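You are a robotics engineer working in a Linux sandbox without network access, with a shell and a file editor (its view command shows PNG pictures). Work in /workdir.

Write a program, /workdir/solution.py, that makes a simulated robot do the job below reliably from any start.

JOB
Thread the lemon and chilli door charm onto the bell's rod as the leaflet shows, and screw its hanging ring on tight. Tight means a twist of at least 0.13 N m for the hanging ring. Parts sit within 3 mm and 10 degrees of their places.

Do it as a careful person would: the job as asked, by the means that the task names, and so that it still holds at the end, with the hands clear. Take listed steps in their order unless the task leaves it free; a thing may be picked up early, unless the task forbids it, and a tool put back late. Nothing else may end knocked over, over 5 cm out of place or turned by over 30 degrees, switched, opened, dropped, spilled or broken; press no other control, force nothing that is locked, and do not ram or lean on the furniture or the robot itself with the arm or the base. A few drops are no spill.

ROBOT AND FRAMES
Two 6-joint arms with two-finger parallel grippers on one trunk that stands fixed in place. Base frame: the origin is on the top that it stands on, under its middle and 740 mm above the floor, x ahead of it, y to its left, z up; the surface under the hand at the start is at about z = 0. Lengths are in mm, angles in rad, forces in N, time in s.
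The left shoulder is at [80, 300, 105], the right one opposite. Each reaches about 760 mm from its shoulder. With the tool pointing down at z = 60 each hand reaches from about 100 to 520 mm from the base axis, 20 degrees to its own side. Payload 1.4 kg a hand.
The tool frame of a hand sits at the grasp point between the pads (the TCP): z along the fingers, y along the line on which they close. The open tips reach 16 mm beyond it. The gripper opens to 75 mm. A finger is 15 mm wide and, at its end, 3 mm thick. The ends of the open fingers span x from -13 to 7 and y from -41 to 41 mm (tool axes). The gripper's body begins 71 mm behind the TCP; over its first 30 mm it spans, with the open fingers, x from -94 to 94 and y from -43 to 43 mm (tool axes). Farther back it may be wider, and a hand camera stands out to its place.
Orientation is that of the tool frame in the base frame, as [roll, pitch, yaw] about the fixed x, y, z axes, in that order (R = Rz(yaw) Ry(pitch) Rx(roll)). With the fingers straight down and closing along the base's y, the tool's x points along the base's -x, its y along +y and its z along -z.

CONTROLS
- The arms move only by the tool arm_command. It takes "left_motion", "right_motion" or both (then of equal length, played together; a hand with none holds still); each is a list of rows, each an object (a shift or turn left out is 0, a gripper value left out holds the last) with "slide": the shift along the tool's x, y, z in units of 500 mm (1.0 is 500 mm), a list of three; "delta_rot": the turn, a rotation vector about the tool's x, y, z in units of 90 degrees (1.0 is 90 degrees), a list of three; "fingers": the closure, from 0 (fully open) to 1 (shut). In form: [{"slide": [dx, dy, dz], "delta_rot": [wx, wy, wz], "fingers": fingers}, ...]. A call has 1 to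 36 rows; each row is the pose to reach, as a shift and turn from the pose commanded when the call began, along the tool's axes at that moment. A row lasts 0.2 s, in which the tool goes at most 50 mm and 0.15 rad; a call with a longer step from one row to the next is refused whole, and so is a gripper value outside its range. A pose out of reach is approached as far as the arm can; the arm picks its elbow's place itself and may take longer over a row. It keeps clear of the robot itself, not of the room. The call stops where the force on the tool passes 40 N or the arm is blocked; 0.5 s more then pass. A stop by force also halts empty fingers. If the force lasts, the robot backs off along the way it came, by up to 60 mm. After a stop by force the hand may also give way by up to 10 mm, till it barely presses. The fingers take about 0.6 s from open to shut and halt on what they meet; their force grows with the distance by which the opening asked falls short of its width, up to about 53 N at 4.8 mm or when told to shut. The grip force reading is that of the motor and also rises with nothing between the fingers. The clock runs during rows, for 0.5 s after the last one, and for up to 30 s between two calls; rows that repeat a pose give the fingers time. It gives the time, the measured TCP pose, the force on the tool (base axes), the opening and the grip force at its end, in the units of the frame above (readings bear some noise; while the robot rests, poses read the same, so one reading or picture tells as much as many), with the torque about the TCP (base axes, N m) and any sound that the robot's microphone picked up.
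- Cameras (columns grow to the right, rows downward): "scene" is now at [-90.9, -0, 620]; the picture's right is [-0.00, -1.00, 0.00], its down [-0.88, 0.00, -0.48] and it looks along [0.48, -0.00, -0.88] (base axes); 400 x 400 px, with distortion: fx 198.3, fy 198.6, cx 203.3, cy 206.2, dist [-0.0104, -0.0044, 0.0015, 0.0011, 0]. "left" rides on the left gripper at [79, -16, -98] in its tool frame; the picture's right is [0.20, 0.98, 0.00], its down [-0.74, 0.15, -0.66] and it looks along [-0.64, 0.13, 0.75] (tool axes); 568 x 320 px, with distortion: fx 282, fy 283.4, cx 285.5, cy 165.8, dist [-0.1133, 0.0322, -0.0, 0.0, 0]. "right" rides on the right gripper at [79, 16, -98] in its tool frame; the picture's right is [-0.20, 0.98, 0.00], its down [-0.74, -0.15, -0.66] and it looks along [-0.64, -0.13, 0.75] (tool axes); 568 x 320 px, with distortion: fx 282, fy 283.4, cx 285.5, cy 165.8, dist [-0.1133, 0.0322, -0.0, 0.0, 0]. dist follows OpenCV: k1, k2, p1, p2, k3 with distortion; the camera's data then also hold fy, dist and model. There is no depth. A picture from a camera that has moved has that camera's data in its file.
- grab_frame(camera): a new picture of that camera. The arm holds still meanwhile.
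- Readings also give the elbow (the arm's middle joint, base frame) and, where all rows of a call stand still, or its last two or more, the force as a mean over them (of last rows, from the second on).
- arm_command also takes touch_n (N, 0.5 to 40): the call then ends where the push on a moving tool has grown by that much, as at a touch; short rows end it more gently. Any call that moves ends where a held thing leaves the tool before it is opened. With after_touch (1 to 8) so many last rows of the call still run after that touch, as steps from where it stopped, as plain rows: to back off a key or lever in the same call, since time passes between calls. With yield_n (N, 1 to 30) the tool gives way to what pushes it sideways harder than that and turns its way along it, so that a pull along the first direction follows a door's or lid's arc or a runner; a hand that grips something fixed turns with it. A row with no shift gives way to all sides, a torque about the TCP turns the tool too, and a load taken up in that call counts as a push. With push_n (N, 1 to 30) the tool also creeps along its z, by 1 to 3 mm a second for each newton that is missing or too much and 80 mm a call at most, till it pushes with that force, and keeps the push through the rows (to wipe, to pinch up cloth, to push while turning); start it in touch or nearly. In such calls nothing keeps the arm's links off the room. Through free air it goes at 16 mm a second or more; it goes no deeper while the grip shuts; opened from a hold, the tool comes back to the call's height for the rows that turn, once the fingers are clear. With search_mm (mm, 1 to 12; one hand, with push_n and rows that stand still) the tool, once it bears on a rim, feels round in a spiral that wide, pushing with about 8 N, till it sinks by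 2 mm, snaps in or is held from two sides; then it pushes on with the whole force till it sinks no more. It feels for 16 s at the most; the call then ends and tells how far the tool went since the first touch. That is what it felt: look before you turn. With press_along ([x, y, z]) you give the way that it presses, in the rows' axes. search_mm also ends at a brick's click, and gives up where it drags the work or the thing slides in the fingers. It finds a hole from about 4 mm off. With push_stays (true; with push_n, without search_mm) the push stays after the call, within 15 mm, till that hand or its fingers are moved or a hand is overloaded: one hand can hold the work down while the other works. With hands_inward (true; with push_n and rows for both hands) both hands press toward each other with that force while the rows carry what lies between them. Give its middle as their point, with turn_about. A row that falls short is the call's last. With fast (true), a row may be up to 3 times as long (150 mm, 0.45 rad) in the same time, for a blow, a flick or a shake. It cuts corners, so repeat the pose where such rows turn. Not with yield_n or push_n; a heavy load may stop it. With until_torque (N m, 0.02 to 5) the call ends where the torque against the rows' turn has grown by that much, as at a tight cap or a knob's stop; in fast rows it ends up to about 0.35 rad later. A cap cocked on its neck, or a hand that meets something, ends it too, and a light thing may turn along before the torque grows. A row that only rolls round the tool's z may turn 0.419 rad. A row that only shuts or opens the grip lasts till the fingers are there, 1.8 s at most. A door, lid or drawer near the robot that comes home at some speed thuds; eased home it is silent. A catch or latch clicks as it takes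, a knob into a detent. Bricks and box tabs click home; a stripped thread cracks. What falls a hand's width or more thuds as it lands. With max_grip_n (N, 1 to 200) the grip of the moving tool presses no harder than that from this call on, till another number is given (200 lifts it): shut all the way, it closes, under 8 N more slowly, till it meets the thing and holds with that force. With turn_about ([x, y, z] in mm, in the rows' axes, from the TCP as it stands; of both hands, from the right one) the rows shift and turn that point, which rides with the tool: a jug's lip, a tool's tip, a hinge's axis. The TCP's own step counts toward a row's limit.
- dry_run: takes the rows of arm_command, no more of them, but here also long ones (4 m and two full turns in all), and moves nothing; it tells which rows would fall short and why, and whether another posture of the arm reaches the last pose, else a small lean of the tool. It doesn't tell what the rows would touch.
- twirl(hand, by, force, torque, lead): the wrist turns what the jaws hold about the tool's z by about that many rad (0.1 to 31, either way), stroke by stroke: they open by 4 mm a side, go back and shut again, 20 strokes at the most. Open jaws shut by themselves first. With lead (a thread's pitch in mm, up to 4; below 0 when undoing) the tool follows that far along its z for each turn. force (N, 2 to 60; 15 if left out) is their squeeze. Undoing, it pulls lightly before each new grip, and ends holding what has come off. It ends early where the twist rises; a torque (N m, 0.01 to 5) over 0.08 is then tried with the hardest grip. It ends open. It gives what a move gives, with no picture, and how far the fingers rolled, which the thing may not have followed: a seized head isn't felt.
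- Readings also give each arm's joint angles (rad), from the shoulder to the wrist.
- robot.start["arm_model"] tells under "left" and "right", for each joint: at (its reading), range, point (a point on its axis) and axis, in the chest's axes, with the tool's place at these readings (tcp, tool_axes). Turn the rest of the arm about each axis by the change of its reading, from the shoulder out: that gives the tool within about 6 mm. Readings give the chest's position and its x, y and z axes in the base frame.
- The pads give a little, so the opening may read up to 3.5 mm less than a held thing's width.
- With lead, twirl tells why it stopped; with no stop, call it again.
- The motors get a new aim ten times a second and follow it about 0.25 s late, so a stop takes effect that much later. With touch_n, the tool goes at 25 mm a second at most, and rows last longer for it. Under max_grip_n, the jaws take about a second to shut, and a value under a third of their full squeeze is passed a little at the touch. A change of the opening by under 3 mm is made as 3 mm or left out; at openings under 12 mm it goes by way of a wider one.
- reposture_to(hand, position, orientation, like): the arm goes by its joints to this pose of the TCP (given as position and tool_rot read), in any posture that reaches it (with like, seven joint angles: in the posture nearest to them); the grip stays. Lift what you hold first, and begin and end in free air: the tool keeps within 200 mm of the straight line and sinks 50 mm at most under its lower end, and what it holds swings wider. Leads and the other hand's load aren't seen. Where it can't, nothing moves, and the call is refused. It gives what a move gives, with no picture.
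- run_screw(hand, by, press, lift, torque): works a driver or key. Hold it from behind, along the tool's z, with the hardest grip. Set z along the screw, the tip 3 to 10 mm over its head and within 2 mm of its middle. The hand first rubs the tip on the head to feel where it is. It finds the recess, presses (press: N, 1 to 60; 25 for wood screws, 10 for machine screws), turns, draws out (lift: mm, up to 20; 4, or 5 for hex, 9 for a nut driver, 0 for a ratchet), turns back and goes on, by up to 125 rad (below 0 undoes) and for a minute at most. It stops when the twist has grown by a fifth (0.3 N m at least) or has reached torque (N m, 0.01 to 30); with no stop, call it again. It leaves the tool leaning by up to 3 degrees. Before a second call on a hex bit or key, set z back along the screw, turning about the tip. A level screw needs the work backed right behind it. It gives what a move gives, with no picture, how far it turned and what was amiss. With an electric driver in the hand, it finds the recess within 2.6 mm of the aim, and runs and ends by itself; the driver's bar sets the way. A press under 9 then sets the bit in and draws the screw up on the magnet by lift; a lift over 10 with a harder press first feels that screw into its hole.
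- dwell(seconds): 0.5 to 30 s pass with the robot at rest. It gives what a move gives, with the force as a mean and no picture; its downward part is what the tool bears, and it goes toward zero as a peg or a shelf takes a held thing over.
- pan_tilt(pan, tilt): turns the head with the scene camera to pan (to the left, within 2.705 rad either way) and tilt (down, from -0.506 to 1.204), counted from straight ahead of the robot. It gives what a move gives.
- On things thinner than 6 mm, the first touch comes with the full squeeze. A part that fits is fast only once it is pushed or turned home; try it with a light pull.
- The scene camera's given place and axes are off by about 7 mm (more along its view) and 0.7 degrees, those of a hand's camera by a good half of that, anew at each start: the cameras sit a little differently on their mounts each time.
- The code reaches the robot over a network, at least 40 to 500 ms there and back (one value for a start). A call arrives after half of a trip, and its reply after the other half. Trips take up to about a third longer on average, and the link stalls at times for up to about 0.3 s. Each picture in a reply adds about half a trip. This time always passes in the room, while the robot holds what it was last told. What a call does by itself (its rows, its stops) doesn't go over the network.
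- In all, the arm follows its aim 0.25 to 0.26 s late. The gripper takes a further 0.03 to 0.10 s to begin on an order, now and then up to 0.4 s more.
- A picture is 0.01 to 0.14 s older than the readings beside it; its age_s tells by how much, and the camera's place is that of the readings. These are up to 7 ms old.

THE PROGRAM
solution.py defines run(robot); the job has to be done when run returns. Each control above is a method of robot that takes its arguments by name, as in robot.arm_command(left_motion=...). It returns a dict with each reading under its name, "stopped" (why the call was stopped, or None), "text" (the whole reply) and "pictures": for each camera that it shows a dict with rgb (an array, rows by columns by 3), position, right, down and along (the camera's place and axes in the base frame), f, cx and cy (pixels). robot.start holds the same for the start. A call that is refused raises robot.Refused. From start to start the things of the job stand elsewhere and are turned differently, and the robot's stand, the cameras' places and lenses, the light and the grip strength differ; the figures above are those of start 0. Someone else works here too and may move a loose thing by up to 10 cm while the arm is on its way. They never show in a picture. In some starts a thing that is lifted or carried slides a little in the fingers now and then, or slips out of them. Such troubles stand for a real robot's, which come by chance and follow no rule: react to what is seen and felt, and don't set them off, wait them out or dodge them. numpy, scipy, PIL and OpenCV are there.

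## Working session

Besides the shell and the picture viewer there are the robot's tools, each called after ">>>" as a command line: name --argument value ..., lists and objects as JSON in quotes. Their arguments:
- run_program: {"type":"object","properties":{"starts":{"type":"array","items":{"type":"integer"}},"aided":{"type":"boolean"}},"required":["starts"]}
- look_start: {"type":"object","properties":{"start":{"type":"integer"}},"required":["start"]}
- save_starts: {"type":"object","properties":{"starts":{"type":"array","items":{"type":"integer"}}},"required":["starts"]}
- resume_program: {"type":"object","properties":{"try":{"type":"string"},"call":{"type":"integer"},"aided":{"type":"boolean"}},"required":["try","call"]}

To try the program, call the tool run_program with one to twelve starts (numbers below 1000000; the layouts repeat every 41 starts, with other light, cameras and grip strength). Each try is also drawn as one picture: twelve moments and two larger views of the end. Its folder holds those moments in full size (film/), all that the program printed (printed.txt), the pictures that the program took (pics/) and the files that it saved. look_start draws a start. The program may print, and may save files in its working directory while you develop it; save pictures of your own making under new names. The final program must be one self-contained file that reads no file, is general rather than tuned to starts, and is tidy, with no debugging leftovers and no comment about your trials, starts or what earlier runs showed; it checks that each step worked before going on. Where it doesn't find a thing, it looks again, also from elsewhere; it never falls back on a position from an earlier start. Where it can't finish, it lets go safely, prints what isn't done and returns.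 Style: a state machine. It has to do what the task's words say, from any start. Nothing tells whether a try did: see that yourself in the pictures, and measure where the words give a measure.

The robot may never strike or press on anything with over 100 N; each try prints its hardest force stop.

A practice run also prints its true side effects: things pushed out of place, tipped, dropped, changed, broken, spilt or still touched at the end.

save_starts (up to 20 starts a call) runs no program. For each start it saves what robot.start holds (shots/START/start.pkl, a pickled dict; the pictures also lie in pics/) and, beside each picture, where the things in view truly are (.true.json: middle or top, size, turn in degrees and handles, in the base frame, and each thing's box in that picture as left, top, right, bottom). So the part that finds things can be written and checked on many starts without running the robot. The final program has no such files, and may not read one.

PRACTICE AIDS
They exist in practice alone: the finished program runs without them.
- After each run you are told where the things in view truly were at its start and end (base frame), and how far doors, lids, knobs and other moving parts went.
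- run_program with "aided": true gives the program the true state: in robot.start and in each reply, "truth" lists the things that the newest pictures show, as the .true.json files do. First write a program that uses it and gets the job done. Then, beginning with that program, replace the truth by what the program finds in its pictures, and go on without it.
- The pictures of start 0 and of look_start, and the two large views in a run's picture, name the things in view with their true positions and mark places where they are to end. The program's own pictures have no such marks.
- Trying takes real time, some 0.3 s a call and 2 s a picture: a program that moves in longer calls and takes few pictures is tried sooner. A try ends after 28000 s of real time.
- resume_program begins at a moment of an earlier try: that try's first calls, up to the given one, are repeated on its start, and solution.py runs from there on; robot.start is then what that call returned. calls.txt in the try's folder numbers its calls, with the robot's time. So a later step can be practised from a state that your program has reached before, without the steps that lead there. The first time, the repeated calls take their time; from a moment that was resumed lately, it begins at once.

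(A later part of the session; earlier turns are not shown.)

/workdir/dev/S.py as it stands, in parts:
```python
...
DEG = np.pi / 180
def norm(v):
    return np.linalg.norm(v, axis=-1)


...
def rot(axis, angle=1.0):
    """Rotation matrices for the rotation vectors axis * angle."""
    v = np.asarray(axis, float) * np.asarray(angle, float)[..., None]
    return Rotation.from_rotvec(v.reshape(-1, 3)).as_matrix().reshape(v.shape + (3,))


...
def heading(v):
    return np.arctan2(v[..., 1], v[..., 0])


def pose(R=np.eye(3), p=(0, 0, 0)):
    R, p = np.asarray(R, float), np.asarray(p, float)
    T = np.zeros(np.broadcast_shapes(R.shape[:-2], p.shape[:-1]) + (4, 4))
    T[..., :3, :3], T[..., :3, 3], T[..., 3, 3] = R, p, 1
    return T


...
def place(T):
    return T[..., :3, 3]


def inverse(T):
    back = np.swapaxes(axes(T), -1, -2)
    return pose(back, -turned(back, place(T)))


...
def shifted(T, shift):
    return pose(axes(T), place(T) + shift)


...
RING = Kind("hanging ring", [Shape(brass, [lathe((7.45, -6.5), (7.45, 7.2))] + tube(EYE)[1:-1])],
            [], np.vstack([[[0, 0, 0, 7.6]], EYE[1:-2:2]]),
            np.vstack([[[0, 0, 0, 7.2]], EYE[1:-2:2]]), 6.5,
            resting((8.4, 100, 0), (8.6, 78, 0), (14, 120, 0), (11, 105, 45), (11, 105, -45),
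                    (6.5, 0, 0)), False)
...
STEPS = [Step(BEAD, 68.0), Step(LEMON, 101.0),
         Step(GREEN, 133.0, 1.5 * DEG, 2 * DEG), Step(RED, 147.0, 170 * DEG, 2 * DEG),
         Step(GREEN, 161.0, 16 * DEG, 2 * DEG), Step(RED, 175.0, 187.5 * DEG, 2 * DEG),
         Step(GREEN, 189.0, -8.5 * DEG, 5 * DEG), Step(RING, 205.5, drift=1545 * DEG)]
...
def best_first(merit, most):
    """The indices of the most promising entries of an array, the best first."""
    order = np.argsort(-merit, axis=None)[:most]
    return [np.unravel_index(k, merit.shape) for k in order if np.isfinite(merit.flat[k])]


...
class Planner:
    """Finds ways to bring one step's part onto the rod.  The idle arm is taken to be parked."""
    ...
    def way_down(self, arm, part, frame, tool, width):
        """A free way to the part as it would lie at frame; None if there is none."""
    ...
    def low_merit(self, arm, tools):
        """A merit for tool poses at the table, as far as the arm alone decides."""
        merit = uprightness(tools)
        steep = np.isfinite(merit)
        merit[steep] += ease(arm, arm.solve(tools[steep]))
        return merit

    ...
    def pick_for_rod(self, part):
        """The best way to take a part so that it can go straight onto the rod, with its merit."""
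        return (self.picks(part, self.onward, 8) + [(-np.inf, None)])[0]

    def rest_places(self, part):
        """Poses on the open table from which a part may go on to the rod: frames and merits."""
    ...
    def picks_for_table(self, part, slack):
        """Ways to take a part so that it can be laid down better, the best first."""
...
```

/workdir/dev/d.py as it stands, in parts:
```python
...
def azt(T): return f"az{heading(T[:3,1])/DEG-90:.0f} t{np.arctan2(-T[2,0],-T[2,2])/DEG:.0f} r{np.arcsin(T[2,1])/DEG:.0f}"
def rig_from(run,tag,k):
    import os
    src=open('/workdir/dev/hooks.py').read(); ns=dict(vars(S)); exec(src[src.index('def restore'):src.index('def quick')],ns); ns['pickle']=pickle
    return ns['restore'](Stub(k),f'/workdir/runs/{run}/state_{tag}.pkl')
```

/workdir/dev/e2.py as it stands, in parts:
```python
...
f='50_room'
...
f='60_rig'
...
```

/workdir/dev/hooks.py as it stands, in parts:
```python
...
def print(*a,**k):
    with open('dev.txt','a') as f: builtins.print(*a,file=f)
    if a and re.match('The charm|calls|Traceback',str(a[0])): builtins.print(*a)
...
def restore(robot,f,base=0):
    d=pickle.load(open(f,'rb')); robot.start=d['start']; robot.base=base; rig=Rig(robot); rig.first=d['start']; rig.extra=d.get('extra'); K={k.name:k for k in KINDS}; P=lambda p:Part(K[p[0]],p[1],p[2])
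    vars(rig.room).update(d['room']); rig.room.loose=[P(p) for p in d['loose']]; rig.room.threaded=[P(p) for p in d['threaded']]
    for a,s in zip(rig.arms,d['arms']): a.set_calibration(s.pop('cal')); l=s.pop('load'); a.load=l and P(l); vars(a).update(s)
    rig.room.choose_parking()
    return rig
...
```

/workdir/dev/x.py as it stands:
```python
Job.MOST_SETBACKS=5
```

```bash
cd /workdir && cat src/85_hands.py
```

```text
# ------------------------------------------------------------------------------ handling parts

IN_HAND = (2.5, 0.4, 2.5, 2.5 * DEG, 7 * DEG, 2.5 * DEG)      # spread of a grasp, in tool axes
MOST_LAG = 8.0                                                # of a free hand behind its command
LOW_SHAKE = np.array([1.0, 1.0, 0.3])
PECKS = 2 * np.array([0 * X, X, -X, Y, -Y])                   # where a hole is tried for the rod


class Hands:
    """Picks parts up, lays them down and threads them."""

    def __init__(self, rig, scout):
        self.rig, self.scout, self.room = rig, scout, rig.room

    def go_down(self, arm, above, near, goal):
        """Lower the tool to a goal close over the table.  Returns by how much it falls short."""
        arm.way_out = [near, above]
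        if not self.rig.glide(arm, near, goal, mm=8, shake=LOW_SHAKE):
            raise Setback(f"the {arm.name} hand was stopped on its way down")
        return place(goal) - place(arm.tool())

    def sight_below(self, part, reach):
        """The part's pose as the hand that hovers over it sees it."""
        def merit(body):
            return body.support - norm(place(body.pose - reach.frame)) / 50

        view, kind, bodies = self.rig.look(reach.arm).pin(), part.kind, []
        for shift in np.vstack([0 * Z, hoop(0 * Z, Z, 6, 6)]) - 0.7 * part.sunk * Z:
            bodies.append(Body(kind.shapes + kind.mouths, shifted(reach.frame, shift),
                               (3, 3, 1, 0.005, 0.005, 2 * DEG)))
            fit(bodies[-1:], [view], (8, 6, 4, 3, 2))
        body = max(bodies, key=merit)
        if merit(body) < 0.43 or norm(place(body.pose - reach.frame)) > 11:
            self.room.forget(part)
            self.scout.take_stock(view)
            raise Setback(f"the {kind.name} is not where it lay")
        return body.pose

    def pick(self, part, reach):
        rig, arm, kind = self.rig, reach.arm, part.kind
        rig.park(self.room.other(arm))
        rig.travel(arm, arm.solve(reach.way[0]))
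        rig.set_opening(arm, reach.opening)
        seen = self.sight_below(part, reach)
        above, near, goal = seen @ inverse(reach.frame) @ reach.way
        miss = self.go_down(arm, above, near, goal)
        if miss[2] < -6:
            self.room.forget(part)
            raise Setback(f"the fingers met something on their way to the {kind.name}")
        if norm(miss) > 0.9:
            rig.glide(arm, shifted(rig.aimed_at(arm), np.clip(miss, -2, 2)), shake=0.6 * LOW_SHAKE)
        rig.grip(arm)
        if not -5 < arm.width - reach.width < 2:
            rig.set_opening(arm, reach.opening)
            self.room.forget(part)
            raise Setback(f"the fingers did not close on the {kind.name}")
        miss = (place(goal) - place(arm.tool())) @ axes(goal)
        arm.grasp = shifted(inverse(goal) @ seen, miss * [1, 0, 1])
        arm.load, arm.held_width = part, arm.width
        self.room.loose.remove(part)
        rig.withdraw(arm)
        self.check_load(arm)

    def check_load(self, arm):
        if arm.width < arm.held_width - 4:
            raise Setback(f"the {arm.load.kind.name} slipped out of the fingers")

    def held_body(self, arm, slide=np.zeros(6)):
        """The held part; the hand's shadow may turn any of it nearly black."""
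        kind = arm.load.kind
        shapes = [Shape(lambda rgb, lit=shape.colour: np.maximum(lit(rgb), shade(rgb)),
                        [shape.corners[piece] for piece in shape.pieces]) for shape in kind.shapes]
        spread = np.array(IN_HAND) * ([1, 1, 1, 0.3, 0.12, 0.3] if kind is LEMON else 1)
        return Body(shapes, arm.tool() @ nudged(arm.grasp, slide), spread, axes(arm.tool()))

    def measure_grasp(self, arm):
        """See in the hand's own camera how the part sits in the fingers; False if it can't."""
        self.check_load(arm)
        view, bodies = self.rig.look(arm).pin(), []
        for x, z, pitch in [(0, 0, 0), *itertools.product((-5, 5), (-4, 5), (-0.3, 0, 0.3))]:
            bodies.append(self.held_body(arm, np.array([x, 0, z, 0, pitch, 0])))
            fit(bodies[-1:], [view], (10, 7, 5, 3, 2))
            if bodies[-1].support > 0.75:
                break
        body = max(bodies, key=lambda body: body.support + 0.15 * (body is bodies[0]))
        if body.support > 0.5:
            arm.grasp = inverse(arm.tool()) @ body.pose
        return body.support > 0.5

    def headroom(self, arm, tools):
        """How high the lowest spot of the hand and its load is, for each of the tool's poses."""
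        balls = moved_balls(tools, np.vstack([moved_balls(arm.grasp, arm.load.kind.balls),
                                              hand_balls(arm.side, arm.width)]))
        return np.min(balls[..., 2] - balls[..., 3], axis=-1)

    def lay_down(self, reach):
        """Bring the held part into light touch with the table, and let go of it."""
        rig, arm, part = self.rig, reach.arm, reach.arm.load
        rig.park(self.room.other(arm))
        rig.travel(arm, arm.solve(reach.way[0]))
        self.measure_grasp(arm)
        above, near, goal = reach.way
        goal = shifted(goal, -self.headroom(arm, goal) * Z)
        self.go_down(arm, above, near, shifted(goal, -3.5 * Z))
        self.check_load(arm)
        part.pose, arm.load = goal @ arm.grasp, None
        self.room.loose.append(part)
        rig.set_opening(arm, reach.opening)
        rig.withdraw(arm)

    def put_away(self, arm):
        """Lay the held part down on any open spot of the table, as low as the grasp allows."""
        spots = self.room.open_spots(arm.load, 70, unseen=True)
        tools = pose(tool_axes(0, np.arange(-20, 46, 5) * DEG))
        tools = shifted(tools, -self.headroom(arm, tools)[:, None] * Z)
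        tool = tools[np.argmin(place(tools @ arm.grasp)[:, 2] + 5 * tools[:, 2, 2])]
        goals = pose(rot(Z, heading(spots - arm.point[0])), spots) @ tool
        above = arm.solve(shifted(goals, (SAFE_HEIGHT + 20) * Z))
        known = cdist(spots, TABLE_SPOTS[self.room.seen]).min(axis=1, initial=1) < 1
        merit = ease(arm, above) + known - norm(spots - place(arm.tool())) / 400
        for height in (8, 40):
            low = arm.solve(shifted(goals, height * Z))
            merit[(self.room.spare(arm, low, arm.width, []) < 0) | (arm.leeway(low) < 0.05)] -= 9
        self.rig.park(self.room.other(arm))
        q = self.rig.first_free(arm, above, merit)
        if q is None:
            raise Setback(f"there is no room to put the {arm.load.kind.name} down")
        way = shifted(arm.tool(q), -np.array([[0], [SAFE_HEIGHT], [SAFE_HEIGHT + 20]]) * Z)
        arm.held_width = arm.width
        self.lay_down(Reach(arm, None, way, arm.width, arm.width + 16))

    def pass_over(self, way, reach):
        """One hand holds its part out, the other takes it, and the first backs off on its way."""
        rig, taker, giver = self.rig, reach.arm, self.room.other(reach.arm)
        rig.park(taker)
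        rig.travel(giver, giver.solve(way[0]))
        rig.set_opening(taker, reach.opening)
        rig.travel(taker, taker.solve(reach.way[0]))
        self.check_load(giver)
        taker.way_out = [reach.way[0]]
        if not rig.glide(taker, reach.way[-1], mm=6, shake=0.9):
            raise Setback(f"the {taker.name} hand was stopped on its way to the other")
        rig.grip(taker)
        if abs(taker.width - reach.width) > 4:
            rig.set_opening(taker, reach.opening)
            raise Setback(f"the fingers did not close on the {giver.load.kind.name}")
        rig.set_opening(giver, reach.opening)
        taker.load, giver.load, giver.way_out = giver.load, None, [way[-1]]
        taker.grasp, taker.held_width = inverse(reach.way[-1]) @ reach.frame, taker.width
        rig.withdraw(giver)
        rig.withdraw(taker)

    def post_watcher(self, arm, tools):
        """Put the other hand's camera where it sees the rod's top across the own camera's view."""
        rig, watcher = self.rig, self.room.other(arm)
        tip = mapped(self.room.rod, ROD_TOP * Z)
        rig.set_opening(watcher, FULL_OPENING)
        q = rig.viewpoints(watcher, tip, (175, 250), (35, 70), (10, 22), 22, 4000)
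        sight = tip - place(watcher.tool(q) @ watcher.lens)
        own = heading(tip - place(tools[0] @ arm.lens))
        points = np.vstack([mapped(tools[0] @ arm.grasp, arm.load.kind.shapes[0].corners[::7]),
                            np.linspace(tip, tip - 20 * Z, 20)])
        merit = (np.abs(np.sin(heading(sight) - own)) - norm(sight) / 400
                 - 1.5 * np.abs(unit(sight)[:, 2] + 0.12)
                 + 3 * rig.would_show(watcher, q, points).mean(axis=1))
        post = rig.first_free(watcher, q, merit, np.vstack([arm.q, arm.solve(tools)]))
        if post is None:
            raise Setback("there is no place from which to watch the rod")
        rig.travel(watcher, post)

    def sight_on_rod(self, arm, doubt):
        """Fit the held part and the rod in both hands' pictures, relative to the holding hand.

        The doubt is the spread of the rod's known place.
        """
        self.check_load(arm)
        room, watcher = self.room, self.room.other(arm)
        own, side = self.rig.look(arm).pin(), self.rig.look(watcher)
        side.spread, hidden = np.repeat([2, 0.4 * DEG], 3), side.hidden
        hand = [mapped(arm.tool(), piece) for piece in hand_pieces(arm.width)]
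        part = self.held_body(arm)
        step = STEPS[len(room.threaded)]
        rod = Body(rod_shapes(min(step.seat - step.kind.half + 8, ROD_TOP - 9)), room.rod,
                   (doubt, doubt, doubt, 0.03 * DEG, 0.03 * DEG, 1e-4))
        for margin, reaches in ((6, (9, 7, 5, 4)), (2, (3, 2, 2))):
            side.hidden = hidden | side.cover(hand, margin)
            side.pose = fit([part, rod], [own, side], reaches)[1]
        if part.support < 0.45 or rod.support < 0.4:
            raise Setback(f"the {arm.load.kind.name} and the rod don't show as expected")
        arm.grasp, room.rod = inverse(arm.tool()) @ part.pose, rod.pose
        return part.pose

    def over_rod(self, arm, top):
        """The tool's pose that holds the part upright over the rod, turned as in top."""
        spot = mapped(self.room.rod, (ROD_TOP + TIP_GAP + arm.load.kind.half) * Z)
        return pose(axes(top), spot) @ inverse(arm.grasp)

    def line_up(self, arm, descent):
        """Bring the part's hole right over the rod's tip."""
        rig, kind = self.rig, arm.load.kind
        tool = self.over_rod(arm, descent.top)
        # A chilli first waits beside the rod, where it does not hide it.
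        asides = np.outer([-24, 24], descent.top[:3, 1]) if kind in CHILLIES else [4 * Z]
        q = arm.solve(shifted(tool, np.vstack([asides, 0 * Z])))
        rig.travel(arm, q[np.argmax(np.minimum(arm.leeway(q), LEEWAY))])
        self.measure_grasp(arm)
        self.post_watcher(arm, shifted(tool, np.linspace(0, -descent.depth, 3)[:, None] * Z))
        self.sight_on_rod(arm, 2.5)
        for gain in (1, 1, 0.7, 0.6, 0.5, 0.5, 0.5):
            step = gain * step_between(arm.tool(), self.over_rod(arm, descent.top))
            arrived = rig.glide(arm, nudged(rig.aimed_at(arm), step), mm=8, shake=0.9)
            if not arrived or norm(place(arm.aim - arm.read)) > MOST_LAG:
                raise Setback(f"the {arm.name} hand is held back over the rod")
            held = self.sight_on_rod(arm, 0.6)
            miss = mapped(held, -kind.half * Z) - mapped(self.room.rod, ROD_TOP * Z)
            upright = angle_between(held[:3, 2], Z) < 2.5 * DEG
            if upright and norm(miss[:2]) < (0.6 if kind is RING else 1.1):
                return
        if norm(miss[:2]) > 1.3:
            raise Setback(f"the {kind.name} could not be lined up with the rod")

    def lower(self, arm, goal, wiggles=2):
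        """Slide the held part down the rod.  Returns whether the hand got down to the goal."""
        for shake in [0.0] + wiggles * [np.array([1.8, 1.8, 0])]:
            if not self.rig.glide(arm, goal, mm=4, shake=shake):
                return False
            lag = place(arm.tool() - goal)
            if norm(lag[:2]) > MOST_LAG:
                raise Setback(f"the {arm.name} hand strays from its way down the rod")
            if lag[2] < 4:
                return True
        return False

    def thread(self, arm, descent):
        """Lower the lined-up part down the rod, and let go of it."""
        rig, part, lined_up = self.rig, arm.load, self.rig.aimed_at(arm)
        to_seat = (lined_up @ arm.grasp)[2, 3] - STEPS[len(self.room.threaded)].seat
        depth = min(descent.depth, to_seat - 1)
        for offset in PECKS:
            top = shifted(lined_up, axes(descent.top) @ offset)
            if offset.any():
                rig.glide(arm, top, shake=0.9)
            arm.way_out = [top]
            self.check_load(arm)
            if self.lower(arm, shifted(top, -min(depth, TIP_GAP + 8) * Z), 1):
                break
            self.check_load(arm)
            rig.withdraw(arm)
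        else:
            raise Setback(f"the {part.kind.name} did not go over the rod's tip")
        if depth > TIP_GAP + 8:
            self.lower(arm, shifted(top, -depth * Z))
        rig.set_opening(arm, arm.held_width + LET_GO + 1)
        self.hand_over_to_rod(arm)
        rig.withdraw(arm)

    def hand_over_to_rod(self, arm):
        """Note that the part which was held should now sit on the rod."""
        part, arm.load = arm.load, None
        yaw = self.room.yaw_of(arm.tool() @ arm.grasp)
        part.pose = self.room.on_rod(STEPS[len(self.room.threaded)].seat, yaw)
        self.room.threaded.append(part)

    def push_down(self, reach):
        """Take a part that is stuck on the rod, and slide it down."""
        rig, arm = self.rig, reach.arm
        above, taken, seated = reach.way
        rig.park(self.room.other(arm))
        rig.set_opening(arm, reach.opening)
        rig.travel(arm, arm.solve(above))
        arm.way_out = [above]
        if not self.lower(arm, taken, 0):
            raise Setback(f"the {arm.name} hand was stopped on its way down")
        rig.grip(arm)
        try:
            self.lower(arm, seated)
        finally:
            rig.set_opening(arm, reach.opening)
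        rig.withdraw(arm)

    def nudge(self, arm, way):
        """Push a threaded chilli round; the way's last two poses lead off it."""
        rig = self.rig
        rig.park(self.room.other(arm))
        rig.grip(arm)
        rig.travel(arm, arm.solve(way[0]))
        arm.way_out = [way[1], way[0]]
        if not (rig.glide(arm, way[1], mm=6, shake=0.9) and rig.glide(arm, *way[2:-2], mm=3)):
            raise Setback(f"the {arm.name} hand was stopped on its way to the chilli")
        arm.way_out = list(way[-2:])
        rig.withdraw(arm)
        rig.set_opening(arm, FULL_OPENING)
```

```bash
cd /workdir && rm dev/x.py; cat dev/d.py | head -40; sed -n '/def open_spots/,/^$/p' src/50_room.py; cat > dev/z1.py <<'E'
from d import *
import sys
class R: Refused=Exception
rig=restore(R(),sys.argv[1]); room=rig.room
part=[p for p in room.loose if p.kind is RING][0]
P=Planner(room,STEPS[-1])
for arm in room.arms:
    o=P.onward[arm]; f=np.isfinite(o)
    print(arm.name,f.sum(),(f&(P.grips.cost==0)).sum(),[(int(g),round(float(P.grips.cost[g]),1),round(float(o[g]),1)) for g in np.flatnonzero(f)])
frames,onward,leads=P.rest_places(part)
ok=np.isfinite(onward); print(len(onward),ok.sum(),room.seen.sum(),len(room.seen))
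sp=place(frames[:,0])[:,:2].round(-1); 
for s in np.unique(sp,axis=0):
    m=(sp==s).all(1); print(s,(ok&m).sum(),round(onward[m].max(),1),end=' | ')
print()
print([ (round(m,1),r.arm.name,round(r.width)) for m,r in P.picks_for_table(part,0)])
E
cd dev && python z1.py ../runs/070_start622/state_357.pkl
```

```text
from S import *
import S,pickle,time,json,glob
from lib import show,load,th,ths
np.set_printoptions(precision=2,suppress=True,linewidth=170)
def start(k): return pickle.load(open(f'/workdir/shots/{k}/start.pkl','rb'))
def truth(k):
    T={}
    for f in glob.glob(f'/workdir/shots/{k}/pics/*.true.json'):
        for t in json.load(open(f))['things']: T[(t['name'],tuple(t['centre']))]=t
    return {'truth':list(T.values())}
def draw(view,items,at=None,r=None,px=400,cam=None,gam=.8):
    """items: (shapes,T); crop round a world point"""
    old=view.pose
    if cam is not None: view.pose=cam
    im=(255*np.clip(view.image*.6,0,1)**gam).astype(np.uint8)
    im[view.hidden>0]=im[view.hidden>0]*[1,.8,1]
    if at is None: o=np.zeros(2);k=px/400*1.0; im=cv2.resize(im,None,fx=k,fy=k,interpolation=cv2.INTER_CUBIC)
    else:
        c=view.pixels(np.array(at,float)); rr=r*view.scale(np.array(at,float)); k=px/(2*rr); o=c-rr
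        im=cv2.warpAffine(im,np.array([[k,0,(.5-o[0])*k-.5],[0,k,(.5-o[1])*k-.5]]),(px,px),flags=cv2.INTER_CUBIC)
    for shapes,T in items:
        for sh in shapes:
            p,u,n=view.outline(sh,T)
            if not len(p): continue
            m,c=view.edges(u,n,sh.colour,2)
            for a,cc,mm in zip((u-o+.5)*k-.5,c,m): cv2.circle(im,tuple(int(v) for v in np.rint(a*4)),3,(0,255,255) if cc>.25 and abs(mm)<1.2 else (255,0,255),-1,cv2.LINE_AA,2)
    view.pose=old
    return im
def fitshape(make,x0,sd,sets,iters=(6,5,4,3,3,2,2,2),say=True):
    """make(x)->shapes; sets: list of (body,views). joint fit of the shape by numeric differences"""
    x0=np.array(x0,float); x=x0.copy(); sd=np.broadcast_to(sd,x.shape)*1.
    for reach in iters:
        shapes=make(x); D=[[ (b.corners-a.corners)/1e-3 for a,b in zip(shapes,make(x+1e-3*e))] for e in np.eye(len(x))]
        H=np.diag(sd**-2); g=-(x-x0)/sd**2; res=[]
        for body,views in sets:
            body.shapes=shapes; cams=fit([body],views,(reach,reach)); n=len(x)+6+6*len(views)
            A=np.zeros((n,n));b=np.zeros(n); pr=np.r_[np.zeros(len(x)),body.spread**-2,np.concatenate([v.spread**-2 for v in views])]
            aw=np.r_[np.zeros(len(x)),step_between(body.guess,body.pose),np.concatenate([step_between(v.pose,c) for v,c in zip(views,cams)])]
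            for k,(v,c) in enumerate(zip(views,cams)):
                old=v.pose; v.pose=c
    def open_spots(self, part, radius, unseen=False):
        """Points on the table that were seen empty, with that much room round them."""
        spots = TABLE_SPOTS[(self.seen | unseen) & self.on_table(TABLE_SPOTS, 140)]
        balls = np.c_[spots + 3 * Z, np.full(len(spots), radius)][:, None]
        return spots[self.gap(balls, -999, [part]) > 0]
Traceback (most recent call last):
  File "/workdir/dev/z1.py", line 4, in <module>
    rig=restore(R(),sys.argv[1]); room=rig.room
        ^^^^^^^
NameError: name 'restore' is not defined
```

```bash
cd /workdir/dev && sed -n '/^def truth_room/,$p' d.py; grep -n "^def " d.py; cat t10.py | head -30
```

```text
def truth_room(k,seed=0):
    rig=Rig(Stub(k)); room=rig.room; T=truth(k); rng=np.random.default_rng(seed)
    room.block=room.rod=flat(th(T,'threading block')[0]); room.board=flat(th(T,'lemon board')[0]); room.tray=flat(th(T,'chilli tray')[0]); room.leaflet=flat(th(T,'charm leaflet')[0]); room.seen[:]=True; room.choose_parking()
    for name,kind in(('coal bead',BEAD),('resin lemon',LEMON)):
        for t in th(T,name): room.loose.append(Part(kind,pose(rot(Z,rng.uniform(0,7))@rot(X,t['tilt']*DEG),t['centre'])))
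    for t in th(T,'hanging ring'):
        P=pose(rot(Z,t['yaw']*DEG)@rot(X,t['tilt']*DEG),t['centre'])@pose(p=-14.6*Z); room.loose.append(Part(RING,P))
    for t in th(T,'resin chilli'):
        l=mapped(inverse(room.tray),t['centre']); isred=t['centre'][2]>10 and min(abs(l[1]-2),abs(l[1]-45))<6
        room.loose.append(Part(RED if isred else GREEN,pose(rot(Z,t['yaw']*DEG),t['centre'])@pose(p=-np.array(CENTRE['red chilli']))))
    return rig
def azt(T): return f"az{heading(T[:3,1])/DEG-90:.0f} t{np.arctan2(-T[2,0],-T[2,2])/DEG:.0f} r{np.arcsin(T[2,1])/DEG:.0f}"
def rig_from(run,tag,k):
    import os
    src=open('/workdir/dev/hooks.py').read(); ns=dict(vars(S)); exec(src[src.index('def restore'):src.index('def quick')],ns); ns['pickle']=pickle
    return ns['restore'](Stub(k),f'/workdir/runs/{run}/state_{tag}.pkl')
5:def start(k): return pickle.load(open(f'/workdir/shots/{k}/start.pkl','rb'))
6:def truth(k):
11:def draw(view,items,at=None,r=None,px=400,cam=None,gam=.8):
29:def fitshape(make,x0,sd,sets,iters=(6,5,4,3,3,2,2,2),say=True):
58:def shots(run):
77:def calibrated(run):
89:def versus(part,T):
99:def flat(t): return pose(rot(Z,t['yaw']*DEG),[*t['centre'][:2],0])
100:def truth_room(k,seed=0):
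111:def azt(T): return f"az{heading(T[:3,1])/DEG-90:.0f} t{np.arctan2(-T[2,0],-T[2,2])/DEG:.0f} r{np.arcsin(T[2,1])/DEG:.0f}"
112:def rig_from(run,tag,k):
from d import *
import sys
def watchable(rig,arm,part,g,d,w):
    room=rig.room; arm.load,arm.grasp,arm.width=part,inverse(g),w; q0=arm.q; tool=d.top@g; arm.q=arm.solve(shifted(tool,-24*d.top[:3,1] if part.kind in CHILLIES else 4*Z)); o=[]
    rig.set_opening=lambda *a:None; rig.travel=lambda a,q,**k:o.append((a,q))
    try:
        Hands(rig,None).post_watcher(arm,shifted(tool,np.linspace(0,-d.depth,3)[:,None]*Z)); a,q=o[0]; tip=mapped(room.rod,ROD_TOP*Z); s=tip-place(a.tool(q)@a.lens)
        r=f"W{abs(wrap(heading(s)-heading(tip-place(tool@arm.lens))))/DEG:.0f}"
    except Setback: r='NO WATCH'
    arm.load,arm.q,arm.width=None,q0,75; return r
def plan(rig,step,c):
    room=rig.room; kind=step.kind
    for p in c: p.pose=shifted(p.pose,np.clip(room.depth_of(p),-2,3.5)*Z)
    t=time.time(); P=Planner(room,step); part,(m,r)=max(((p,P.pick_for_rod(p)) for p in c),key=lambda x:x[1][0]); s=f' {kind.name[:1]}'
    for it in range(5):
        if r is not None and r.cost<3: break
        for part in c:
            for sl in Job.SLACKS:
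                m2,r2=0,P.pick_for_table(part,sl,lambda r:True)
                if r2: s+=f' SLACK{sl}'*(sl>0); break
            if r2: break
        if r2 is None: r=None; break
        r=r2; m,d=P.set_down(r.arm,part,inverse(r.frame)@r.way[-1],r.width,P.rest_places(part)); s+=f' via {r.arm.name[0]} {azt(r.way[-1])} w{r.width:.0f}+{r.opening-r.width:.0f}' if V or r.opening-r.width<9 or abs(r.way[-1][2,1])>.2 or m2<-7 else '+'
        if d is None: s+=' PUT AWAY'; part.pose=shifted(part.pose,([400,-420*np.sign(-part.pose[1,3]),0]-place(part.pose))*[1,1,0])
        else: part.pose=d.frame; part.pose=levelled(part); s+=f' >{azt(d.way[-1])}'*V
        c=[part]; m,r=P.pick_for_rod(part)
    if r is None: s+=' NO PLAN'
    else:
        g=inverse(r.frame)@r.way[-1]; d=P.descent(r.arm,g,r.width,.01)
        if V or r.opening-r.width<9: s+=f' {r.arm.name[0]} {azt(r.way[-1])} w{r.width:.0f}+{r.opening-r.width:.0f}'
```

```bash
cd /workdir/dev && cat > z1.py <<'E'
from d import *
import sys
rig=rig_from(sys.argv[1],sys.argv[2],7); room=rig.room
part=[p for p in room.loose if p.kind is RING][0]
P=Planner(room,STEPS[-1])
for arm in room.arms:
    o=P.onward[arm]; f=np.isfinite(o)
    print(arm.name,f.sum(),(f&(P.grips.cost==0)).sum(),[(int(g),round(float(P.grips.cost[g]),1),round(float(o[g]),1)) for g in np.flatnonzero(f)])
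frames,onward,leads=P.rest_places(part)
ok=np.isfinite(onward); print(len(onward),ok.sum(),room.seen.sum(),len(room.seen))
sp=place(frames[:,0])[:,:2].round(-1); 
for s in np.unique(sp,axis=0):
    m=(sp==s).all(1); print(s,(ok&m).sum(),round(onward[m].max(),1),end=' | ')
print()
print([ (round(float(m),1),r.arm.name[0],round(r.width)) for m,r in P.picks_for_table(part,0)])
E
python z1.py 070_start622 357
```

```text
left 131 14 [(0, 0.0, -2.6), (1, 0.0, -1.2), (2, 0.0, -1.0), (3, 0.0, -1.0), (4, 0.0, -1.0), (5, 0.0, -1.0), (6, 0.0, -1.0), (7, 0.0, -0.9), (8, 0.0, -1.3), (9, 0.0, -2.5), (10, 0.0, -2.5), (11, 0.0, -2.5), (12, 0.0, -2.5), (13, 0.0, -3.3), (23, 0.8, -2.6), (24, 0.8, -2.6), (25, 0.8, -2.7), (26, 0.8, -2.6), (27, 0.8, -2.6), (28, 0.8, -1.2), (29, 0.8, -1.1), (30, 0.8, -2.6), (31, 0.8, -2.6), (32, 0.8, -2.6), (33, 0.8, -2.8), (34, 0.8, -2.9), (35, 0.8, -2.9), (36, 0.8, -3.3), (46, 0.8, -0.9), (47, 0.8, -0.9), (48, 0.8, -1.0), (49, 0.8, -1.0), (50, 0.8, -1.0), (51, 0.8, -1.0), (52, 0.8, -1.0), (53, 0.8, -1.0), (54, 0.8, -1.0), (55, 0.8, -1.6), (56, 0.8, -2.8), (57, 0.8, -2.9), (58, 0.8, -3.0), (59, 0.8, -3.7), (60, 0.8, -5.3), (69, 1.6, -2.6), (70, 1.6, -2.7), (71, 1.6, -2.7), (72, 1.6, -2.6), (73, 1.6, -2.6), (74, 1.6, -2.7), (75, 1.6, -2.8), (76, 1.6, -3.0), (77, 1.6, -3.1), (78, 1.6, -3.2), (79, 1.6, -3.3), (80, 1.6, -3.4), (81, 1.6, -3.4), (82, 1.6, -3.7), (92, 1.6, -1.0), (93, 1.6, -1.0), (94, 1.6, -1.1), (95, 1.6, -1.1), (96, 1.6, -1.2), (97, 1.6, -1.2), (98, 1.6, -1.2), (99, 1.6, -1.2), (100, 1.6, -1.2), (101, 1.6, -1.7), (102, 1.6, -3.2), (103, 1.6, -3.3), (104, 1.6, -3.4), (105, 1.6, -3.7), (106, 1.6, -4.4), (107, 1.6, -5.7), (115, 2.0, -2.6), (116, 2.0, -2.6), (117, 2.0, -2.6), (118, 2.0, -2.6), (119, 2.0, -2.6), (120, 2.0, -2.6), (121, 2.0, -2.6), (122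, 2.0, -2.6), (123, 2.0, -2.6), (124, 2.0, -2.5), (125, 2.0, -2.5), (126, 2.0, -2.5), (127, 2.0, -2.5), (128, 2.0, -3.4), (129, 2.0, -5.1), (131, 1.0, -2.7), (132, 1.0, -2.7), (133, 1.0, -2.7), (134, 1.0, -2.7), (135, 1.0, -2.0), (136, 1.0, -1.8), (137, 1.0, -1.7), (138, 1.0, -2.6), (139, 1.0, -2.6), (140, 1.0, -2.6), (141, 1.0, -2.5), (142, 1.0, -2.5), (143, 1.0, -2.5), (144, 1.0, -3.4), (147, 1.0, -0.7), (148, 1.0, -0.7), (149, 1.0, -0.7), (150, 1.0, -0.7), (151, 1.0, -0.6), (152, 1.0, -0.6), (153, 1.0, -0.6), (154, 1.0, -0.5), (155, 1.0, -0.4), (156, 1.0, -0.3), (157, 1.0, -0.2), (158, 1.0, -0.2), (159, 1.0, -0.9), (160, 1.0, -1.9), (163, 2.0, -0.4), (164, 2.0, -0.4), (165, 2.0, -0.4), (166, 2.0, -0.4), (167, 2.0, -0.4), (168, 2.0, -0.3), (169, 2.0, -0.3), (170, 2.0, -0.3), (171, 2.0, -0.2), (172, 2.0, -0.1), (173, 2.0, -0.1), (174, 2.0, -0.0), (175, 2.0, -2.5), (176, 2.0, -1.5), (177, 2.0, -5.1)]
right 138 15 [(1, 0.0, -2.9), (2, 0.0, -2.9), (3, 0.0, -1.2), (4, 0.0, -1.2), (5, 0.0, -1.1), (6, 0.0, -1.1), (7, 0.0, -1.0), (8, 0.0, -0.9), (9, 0.0, -1.1), (10, 0.0, -2.8), (11, 0.0, -2.9), (12, 0.0, -3.0), (13, 0.0, -3.4), (14, 0.0, -4.0), (15, 0.0, -5.8), (23, 0.8, -1.4), (24, 0.8, -1.4), (25, 0.8, -1.4), (26, 0.8, -1.4), (27, 0.8, -1.4), (28, 0.8, -1.3), (29, 0.8, -1.3), (30, 0.8, -1.2), (31, 0.8, -1.2), (32, 0.8, -1.1), (33, 0.8, -1.5), (34, 0.8, -1.9), (35, 0.8, -2.2), (36, 0.8, -2.3), (37, 0.8, -5.0), (46, 0.8, -3.3), (47, 0.8, -3.0), (48, 0.8, -3.0), (49, 0.8, -2.9), (50, 0.8, -2.8), (51, 0.8, -1.0), (52, 0.8, -0.9), (53, 0.8, -0.7), (54, 0.8, -0.6), (55, 0.8, -0.4), (56, 0.8, -1.2), (57, 0.8, -2.3), (58, 0.8, -3.1), (59, 0.8, -3.0), (60, 0.8, -3.0), (61, 0.8, -4.4), (69, 1.6, -1.5), (70, 1.6, -1.5), (71, 1.6, -1.5), (72, 1.6, -1.5), (73, 1.6, -1.6), (74, 1.6, -1.6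), (75, 1.6, -1.5), (76, 1.6, -1.5), (77, 1.6, -1.5), (78, 1.6, -1.4), (79, 1.6, -1.3), (80, 1.6, -1.2), (81, 1.6, -1.1), (82, 1.6, -4.2), (83, 1.6, -4.3), (84, 1.6, -5.7), (92, 1.6, -3.1), (93, 1.6, -3.2), (94, 1.6, -2.9), (95, 1.6, -3.0), (96, 1.6, -3.0), (97, 1.6, -2.9), (98, 1.6, -1.3), (99, 1.6, -3.2), (100, 1.6, -3.3), (101, 1.6, -1.4), (102, 1.6, -1.3), (103, 1.6, -1.2), (104, 1.6, -1.3), (105, 1.6, -1.4), (106, 1.6, -1.6), (107, 1.6, -1.9), (116, 2.0, -0.8), (117, 2.0, -0.7), (118, 2.0, -0.7), (119, 2.0, -0.7), (120, 2.0, -0.7), (121, 2.0, -0.6), (122, 2.0, -0.6), (123, 2.0, -0.5), (124, 2.0, -0.5), (125, 2.0, -1.2), (126, 2.0, -2.0), (127, 2.0, -3.0), (128, 2.0, -3.3), (129, 2.0, -3.9), (130, 2.0, -5.7), (132, 1.0, -2.9), (133, 1.0, -1.0), (134, 1.0, -1.0), (135, 1.0, -0.9), (136, 1.0, -0.9), (137, 1.0, -0.8), (138, 1.0, -0.8), (139, 1.0, -0.7), (140, 1.0, -1.1), (141, 1.0, -2.2), (142, 1.0, -2.9), (143, 1.0, -3.0), (144, 1.0, -3.4), (145, 1.0, -3.9), (146, 1.0, -5.7), (148, 1.0, -2.9), (149, 1.0, -2.9), (150, 1.0, -2.9), (151, 1.0, -2.9), (152, 1.0, -1.5), (153, 1.0, -1.4), (154, 1.0, -1.4), (155, 1.0, -1.7), (156, 1.0, -2.9), (157, 1.0, -2.9), (158, 1.0, -2.9), (159, 1.0, -3.0), (160, 1.0, -3.4), (161, 1.0, -4.0), (162, 1.0, -5.9), (164, 2.0, -3.0), (165, 2.0, -3.0), (166, 2.0, -2.9), (167, 2.0, -2.9), (168, 2.0, -2.9), (169, 2.0, -2.9), (170, 2.0, -2.9), (171, 2.0, -2.9), (172, 2.0, -2.8), (173, 2.0, -2.9), (174, 2.0, -2.9), (175, 2.0, -3.0), (176, 2.0, -3.4), (177, 2.0, -4.0), (178, 2.0, -6.1)]
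2112 1526 193 700
[100. 480.] 21 -1.3 | [100. 520.] 21 -1.3 | [ 140. -160.] 23 -0.9 | [140. -40.] 24 -0.9 | [140.   0.] 24 -0.9 | [140. 440.] 22 -1.3 | [140. 480.] 21 -1.3 | [140. 520.] 20 -1.3 | [140. 560.] 20 -1.3 | [ 180. -320.] 23 -0.9 | [ 180. -280.] 24 -0.9 | [ 180. -240.] 23 -0.9 | [ 180. -200.] 22 -0.9 | [180. 480.] 20 -1.3 | [180. 520.] 19 -1.3 | [180. 560.] 19 -1.3 | [ 220. -320.] 22 -0.9 | [ 220. -280.] 22 -0.9 | [ 220. -240.] 22 -0.9 | [ 220. -200.] 21 -0.9 | [220. 480.] 19 -1.3 | [220. 520.] 20 -1.3 | [220. 560.] 19 -1.3 | [ 260. -320.] 21 -0.9 | [ 260. -280.] 22 -0.9 | [ 260. -240.] 21 -0.9 | [ 260. -200.] 21 -0.9 | [260. 480.] 19 -1.3 | [ 300. -280.] 20 -0.9 | [ 300. -240.] 19 -0.9 | [ 300. -200.] 21 -0.9 | [300. 480.] 19 -1.3 | [300. 520.] 18 -1.3 | [ 340. -400.] 19 -0.9 | [ 340. -360.] 19 -0.9 | [ 340. -320.] 19 -0.9 | [ 340. -280.] 19 -0.9 | [ 340. -240.] 19 -0.9 | [ 340. -200.] 20 -0.9 | [340. 480.] 19 -1.3 | [340. 520.] 18 -1.3 | [340. 560.] 18 -1.3 | [ 380. -400.] 18 -0.9 | [ 380. -360.] 18 -0.9 | [ 380. -320.] 18 -0.9 | [ 380. -280.] 19 -0.9 | [ 380. -240.] 18 -0.9 | [ 380. -200.] 20 -0.9 | [380. 480.] 18 -1.3 | [380. 520.] 18 -1.3 | [380. 560.] 18 -1.3 | [ 420. -400.] 18 -0.9 | [ 420. -360.] 18 -0.9 | [ 420. -320.] 18 -0.9 | [ 420. -280.] 18 -0.9 | [ 420. -240.] 18 -0.9 | [ 420. -200.] 17 -0.9 | [420. 480.] 18 -1.3 | [420. 520.] 17 -1.3 | [420. 560.] 11 -1.3 | [ 460. -400.] 17 -0.9 | [ 460. -360.] 18 -0.9 | [ 460. -320.] 18 -0.9 | [ 460. -280.] 17 -0.9 | [ 460. -240.] 18 -0.9 | [ 460. -200.] 17 -0.9 | [460. 440.] 17 -1.3 | [460. 480.] 14 -1.3 | [460. 520.] 9 -1.3 | [460. 560.] 6 -1.4 | [460. 600.] 4 -1.5 | [ 500. -400.] 17 -0.9 | [ 500. -360.] 18 -0.9 | [ 500. -320.] 17 -0.9 | [ 500. -280.] 17 -0.9 | [ 500. -240.] 18 -0.9 | [ 500. -200.] 17 -0.9 |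 [500. 400.] 10 -1.3 | [500. 440.] 8 -1.4 | [500. 480.] 8 -1.4 | [500. 520.] 5 -1.5 | [ 540. -400.] 12 -1.1 | [ 540. -240.] 17 -1.1 | [ 540. -200.] 12 -1.1 | [540. 400.] 5 -1.5 | [540. 440.] 4 -1.6 | [540. 480.] 3 -1.6 | [540. 520.] 3 -1.7 | 
[(-6.9, 'l', 15), (-7.7, 'l', 15), (-9.2, 'l', 15), (-9.3, 'l', 15), (-9.8, 'l', 15), (-10.0, 'l', 15), (-28.9, 'l', 15), (-28.9, 'l', 15), (-28.9, 'l', 15), (-28.9, 'l', 15), (-28.9, 'l', 15), (-28.9, 'l', 15), (-29.4, 'l', 15), (-29.4, 'l', 15), (-29.4, 'l', 15), (-29.5, 'l', 15), (-29.7, 'l', 15), (-29.7, 'l', 15), (-29.8, 'l', 15), (-29.8, 'l', 15), (-29.9, 'l', 15), (-30.0, 'l', 15), (-30.1, 'l', 15), (-30.1, 'l', 15), (-30.1, 'l', 15), (-30.1, 'l', 15), (-30.1, 'l', 15), (-30.1, 'l', 15), (-30.3, 'l', 15), (-30.3, 'l', 15), (-30.3, 'l', 15), (-30.4, 'l', 15), (-30.4, 'l', 15), (-30.4, 'l', 15), (-30.5, 'l', 15), (-30.6, 'l', 15), (-30.6, 'l', 15), (-30.7, 'l', 15), (-30.7, 'l', 15), (-30.8, 'l', 15)]
```

```bash
cd /workdir/dev && cat > z2.py <<'E'
from d import *
import sys,collections
rig=rig_from('070_start622',357,7); room=rig.room
part=[p for p in room.loose if p.kind is RING][0]
P=Planner(room,STEPS[-1])
def why(arm,grip,width,places):
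    frames,onward,leads_on=places
    merit,hopeful=np.full(frames.shape[:2],-np.inf),np.isfinite(onward)
    way=norm(place(frames[hopeful])-place(part.pose))
    merit[hopeful]=P.low_merit(arm,frames[hopeful]@grip)+onward[hopeful,None]-way/800
    s=''
    for k in best_first(merit,120):
        l=leads_on(k[0]); w=P.way_down(arm,part,frames[k],frames[k]@grip,width)
        s+='#' if l and w else 'w' if l else 'l' if w else '.'
    return s
for name,T in [('board',part.pose)]+[(f'flat{a}',shifted(pose(rot(Z,a*DEG))@RING.rests[0],[100,480,0])) for a in (0,90,180,270)]:
    part.pose=T; places=P.rest_places(part)
    print(name,'eye toward',round(heading(T[:3,2])/DEG),'direct',P.pick_for_rod(part)[0])
    for m,r in P.picks_for_table(part,0)[:40:4]:
        g=inverse(r.frame)@r.way[-1]
        print(f'  {m:6.1f} {azt(r.way[-1]):18} w{r.width:.0f}',why(r.arm,g,r.width,places))
E
python z2.py
```

```text
board eye toward -128 direct -inf
    -6.9 az49 t28 r-6       w15 ...l.ll.l#..l..l.llllll.lllllllllll.lllllllllllllllllllllllllllllllllllllllllll..lllll.lllllllllllllllllllllllllllllllll
    -9.8 az-115 t-29 r1     w15 llll.lll#ll..l.ll.l.....llllllllllllllll.ll.##ll.ll..ll..ll...lll....ll..lllll.lllllll.l.l.llll.llllll#lll#.ll.ll.lll.ll
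   -28.9 az43 t-0 r-17      w15 lll...ll.w....lll..l.lll.l.llllllllllllllllllllllllllllllllllllllllllllllll.llllll..l..l.llllllllllll.llllllllllllllllll
   -29.4 az54 t18 r4        w15 ...w......llll.llll.l.ll.llllllll.l.l.ll.l.l..lll..lll.lll.....llll.llllll.llll...ll.llllllll..l.llll#llll.lllllllllllll
   -29.7 az38 t9 r-0        w15 ...w..l..ll.lllll.llllllllllllllllllllllll.llllllllllllllllllllll.llll.llll.lll.lllll.lllll..lllllll.llllllllllllll.l.l.
   -29.9 az32 t2 r-11       w15 ll...lw..l.ll..lllll.lllllllllll.lllllllllllllllllllllllllllllllllll.lll.lllllll.ll.llllllllllllllllllllllllllll..llllll
   -30.1 az-115 t-9 r1      w15 ll...l..wll.lllll...ll..llll.lll.llllllll.lwwllllllll..l.llll.llllll.l.lllllll.lllll..ll.lll.ll.llll.lll#.#llllll.llllll
   -30.3 az-115 t1 r1       w15 ...l...wl.lll.lll....llllllllll.ll.llwwllllllll..l.lll..llllll.llllllllllllll..lllllll..#..#.lllll.ll.ll.lll#.lllllll..l
   -30.4 az49 t-22 r-6      w15 ....w..............................................................................................w....................
   -30.6 az65 t-11 r-1      w15 ......w...l...l..l....lll.l..l.lll.ll..l.ll...llllll.l....l......llll...lll..ll..llll..ll.lll..l.llllll.l.l.l....ll.lw.l
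flat0 eye toward -90 direct -inf
   -28.0 az-270 t10 r0      w15 lllllllllllllllllllllllllllllllllllllllllllllllllllllll.lllllllllllllllllllllllllllllllllllllllllllllllllllllllllllllll.
   -29.2 az-258 t-0 r-2     w15 lllllllllllllllllllllllllllllllllllll.lll.llllllll.lllllllllllllllllllllllllllllllllllllllllllllllllllllllllllllllllllll
   -29.2 az78 t-10 r2       w15 lllll.llllllllllllllllllllllllllllll...lllllllll.lllllll#llllllllllll#llllllllllllllllllllllllllllllllllllllllllllllllll
   -30.0 az-258 t-20 r-2    w15 l.llll.lll.ll.lllllllllllll.llllllllllll.l.ll..llllllllllllll#lllllllllllllllllllllllllllllllll.lllllll..lllllllllll.lll
   -30.0 az-268 t-10 r12    w15 llll..lllll.lllllllllllllllllllllllll.ll.llllllllllllllll.lllllllllllllllllllllllllllllllllll.llllllllllllllllllllllllll
   -30.5 az76 t-8 r-9       w15 llll.llllll.llllllllll.lllllllllllllll..lllll.l.llllll..llllllllllll#llllllllllllllllll#lllllllllllllllllllllllllllllll#
   -30.5 az-256 t12 r9      w15 lllllll.llllllllllllllllllll.l.lllll.llllllll.llllllllllllllllllllllllllllllllllllllllllllllllllllllllllllllllllll..lll.
   -31.2 az-260 t8 r-14     w15 llll.ll.llllllllllllllllllllllll.lll.l..llllllllllllllllllllllllllllllllllllllllllllllllllllllllllllllllllllllllllllllll
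   -31.4 az-260 t-12 r-14   w15 llllll.lll.llllllllll.lllllllllllllll.l.lllllll.lll.lll.#lllllllllllllllllllllllllllll.l.llllll.lllllllllllllllll.llllll
   -32.7 az-266 t-9 r24     w15 l.l.l..l...lllllllll.lllll..lll.l......llll.......llllll..llllllllllllllllllllllllllllllll..lllll#.l.lllll...l.l...lllll
flat90 eye toward 0 direct -2.303732921368243
    -1.8 az0 t-0 r-0        w30 l.llllllll.ll#llllllllllllllllllllllllll.lllll..llllllllll.ll#ll#llllllllllllll###llllllllllllllllllllllllllllllllllllll
    -2.1 az0 t10 r-0        w30 lllllllllll#lllllllllllllllllllllllllll.lllll.lll.l.l##l.lllllllll.lllw#wllllllllllllllllllllllllllllllllllllllllllllll#
    -2.3 az0 t-25 r-0       w30 .llllll...lllll#....llllll.lllll.lllllllllllllllll.ll.ll..llll.lllll.l.##.l.lllllllllllll###llllllllllllllllllll.lllllll
    -3.6 az20 t-9 r3        w30 lll.l.llll.lll#lllllllllllllllllllllllllllllllllllll.lllll.ll#ll#llllllllllllll###llllllllllllllllllllllllllllllllllllll
    -3.6 az-20 t1 r-3       w30 .llllll.llllll#ll.llllllllllllllllllllllll.llllllll.lll.ll#ll#ll.llllllllllll###llllllllllllllllllllllllllllllllllllllll
    -4.6 az-20 t11 r-3      w30 .lllllllllll#lllllllllllllllllllllllllllll.l...l..ll#ll#.llllllllllll#w#llllllllllllllllllllllllllllllllllllllllllll#lll
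    -6.9 az20 t-14 r3       w30 lll.lllll.lll#lllllllllllllllllllllllllllllllll.lllllllllll.ll#l#lllllllllllllll###lllllllllllllllllll.lllllllllllllllll
    -8.2 az-40 t-3 r-6      w30 .llll.llllll#lllllllllllllllllllllllllllllllll..lllll#ll#ll.llllllllllll###llllllllllllllllllllllllllllllllllllllllll#ll
   -27.4 az0 t30 r-0        w30 llll..lll..w.lllll.llllllll.l.ll..l...l.##l...llllllllw#wlllllllllll..ll.llllllllllllllllll.ll#lllllllllllll.l..ll..llll
   -28.0 az-180 t0 r0       w15 lllllllllllllllllllllllllllllllllll.lllll.llllllllllllllllllllllllllllllllllllllllllllllllllllllllllllllllllllllllllllll
flat180 eye toward 90 direct -3.2646822697475
    -1.8 az90 t-0 r-0       w30 l.llllllll.ll#llllllllllllllllllllllllll.lllll..llllllllll.ll#ll#llllllllllllll###llllllllllllllllllllllllllllllllllllll
    -2.1 az90 t10 r-0       w30 lllllllllll#lllllllllllllllllllllllllll.lllll.lll.l.l##l.lllllllll.lllw#wllllllllllllllllllllllllllllllllllllllllllllll#
    -3.6 az-250 t-9 r3      w30 lll.l.llll.lll#lllllllllllllllllllllllllllllllllllll.lllll.ll#ll#llllllllllllll###llllllllllllllllllllllllllllllllllllll
    -3.6 az70 t6 r-3        w30 .llllllllllll#l.lllllllllllllllllllllll.llllll.ll.l.l.lll#ll#.llllllllllllw##lllllllllllllllllllllllllllllllllllllllllll
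    -4.3 az90 t-10 r-0      w15 .llllllllllllll#lllllllllllllllllllllllllllllllllllllll.l.l.lll##llllllllllllll###llllllllllllllllllllllllllllllllllllll
    -6.1 az-258 t0 r2       w15 lllllllllllll#lllllllllllllllllllllllllllllll.lllll..l#ll#llllllllllllllww#lllllllllllllllllllllllllllllllllllllllllllll
    -6.6 az88 t-0 r12       w15 llll.lll.lll#ll.llllllllllllllllllllll.lll.lllllllllll..##lllllllllllllllw#wllllllllllllllllllllllllllllllllllllllllllll
    -6.9 az88 t-10 r12      w15 lllll.l.lllllll#lllllllllllllllllllllll.llllllllllll.l.lll.l##lllllllllllllll###llllllllllllllllllllllllllllllllllllllll
    -8.2 az-230 t-3 r6      w30 llllllll.ll#lllllllllllllllllllllllllll.lllll.ll.ll##llllllllllllllll###lllllllllllllllllllllllllllllllllllllllllllll#.l
   -27.9 az-250 t11 r3      w30 llll..llllllwllllllllllllllllllllll.lllllllllll.l..l.l##l.lllllllllllll##wlllllllllllllllllllllllllllllllllllllllllllll#
flat270 eye toward 180 direct -3.053732921368243
    -2.6 az-180 t-0 r-0     w30 l.llllllll.ll#llllllllllllllllllllllllll.lllll..llllllllll.ll#ll#llllllllllllll###llllllllllllllllllllllllllllllllllllll
    -3.1 az-180 t-20 r-0    w30 .llll..l.llllll#lllll.llllllllllllllll.lllllllllll.llllll..lllllll.llll##lll.llllllllllllll###llllllllllllllllllllllllll
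    -3.3 az-180 t-5 r-0     w30 .lll.lllllllllll#llllllllllllllllllllllllllllll.llllllll.l.l.l##llllllllllllllll###lllllllllllllllllllllllllllllllllllll
    -4.3 az-180 t-0 r-0     w15 llllllllllllll#llllllllllllllllllllllll.llllllllllll.l.l##lllllllllllllll#wwllllllllllllllllllllllllllllllllllllllllllll
    -5.1 az-180 t-20 r-0    w15 .llllllll..llll#lllllllllllllllllllllllll..l.lllllllllllllllll.ll##l.llllllllllllllll###lllllllllllllllll.llllllllllllll
    -8.2 az-220 t2 r-6      w30 .llll.lllllll#llllllllllllllllllll...llll.lllll.lllll##ll.lllllllllll###llllllllllllllllllllllllllllllllllllllllll#lllll
   -28.0 az-0 t20 r0        w15 llll.lllllllllllllllllllllll.lllllll.ll.llllllllllllllllllllllllllllllllllllllllllllllllllllllllllllllll....llllllllllll
   -28.7 az-0 t30 r0        w15 l.l.llll.llllll.llllllll.llll.ll.l.llllll.lllllllllllllllllllllllllllllllllllllllllllllllll....llllllllllll.ll....llll.l
   -29.2 az12 t-10 r-2      w15 llll.llllllllllllllllllllllllllllllllllllllll...lllllllllllllllllllllllllllllllllllllll#llllllllllllllllllllllllllllllll
   -29.5 az12 t20 r-2       w15 .ll.llll.lllllllllllllllll.llllllllllll.lllllll.llllllllllllllllllllllllllllllllllllllllllllllllllllllllll...l.lllllllll
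```

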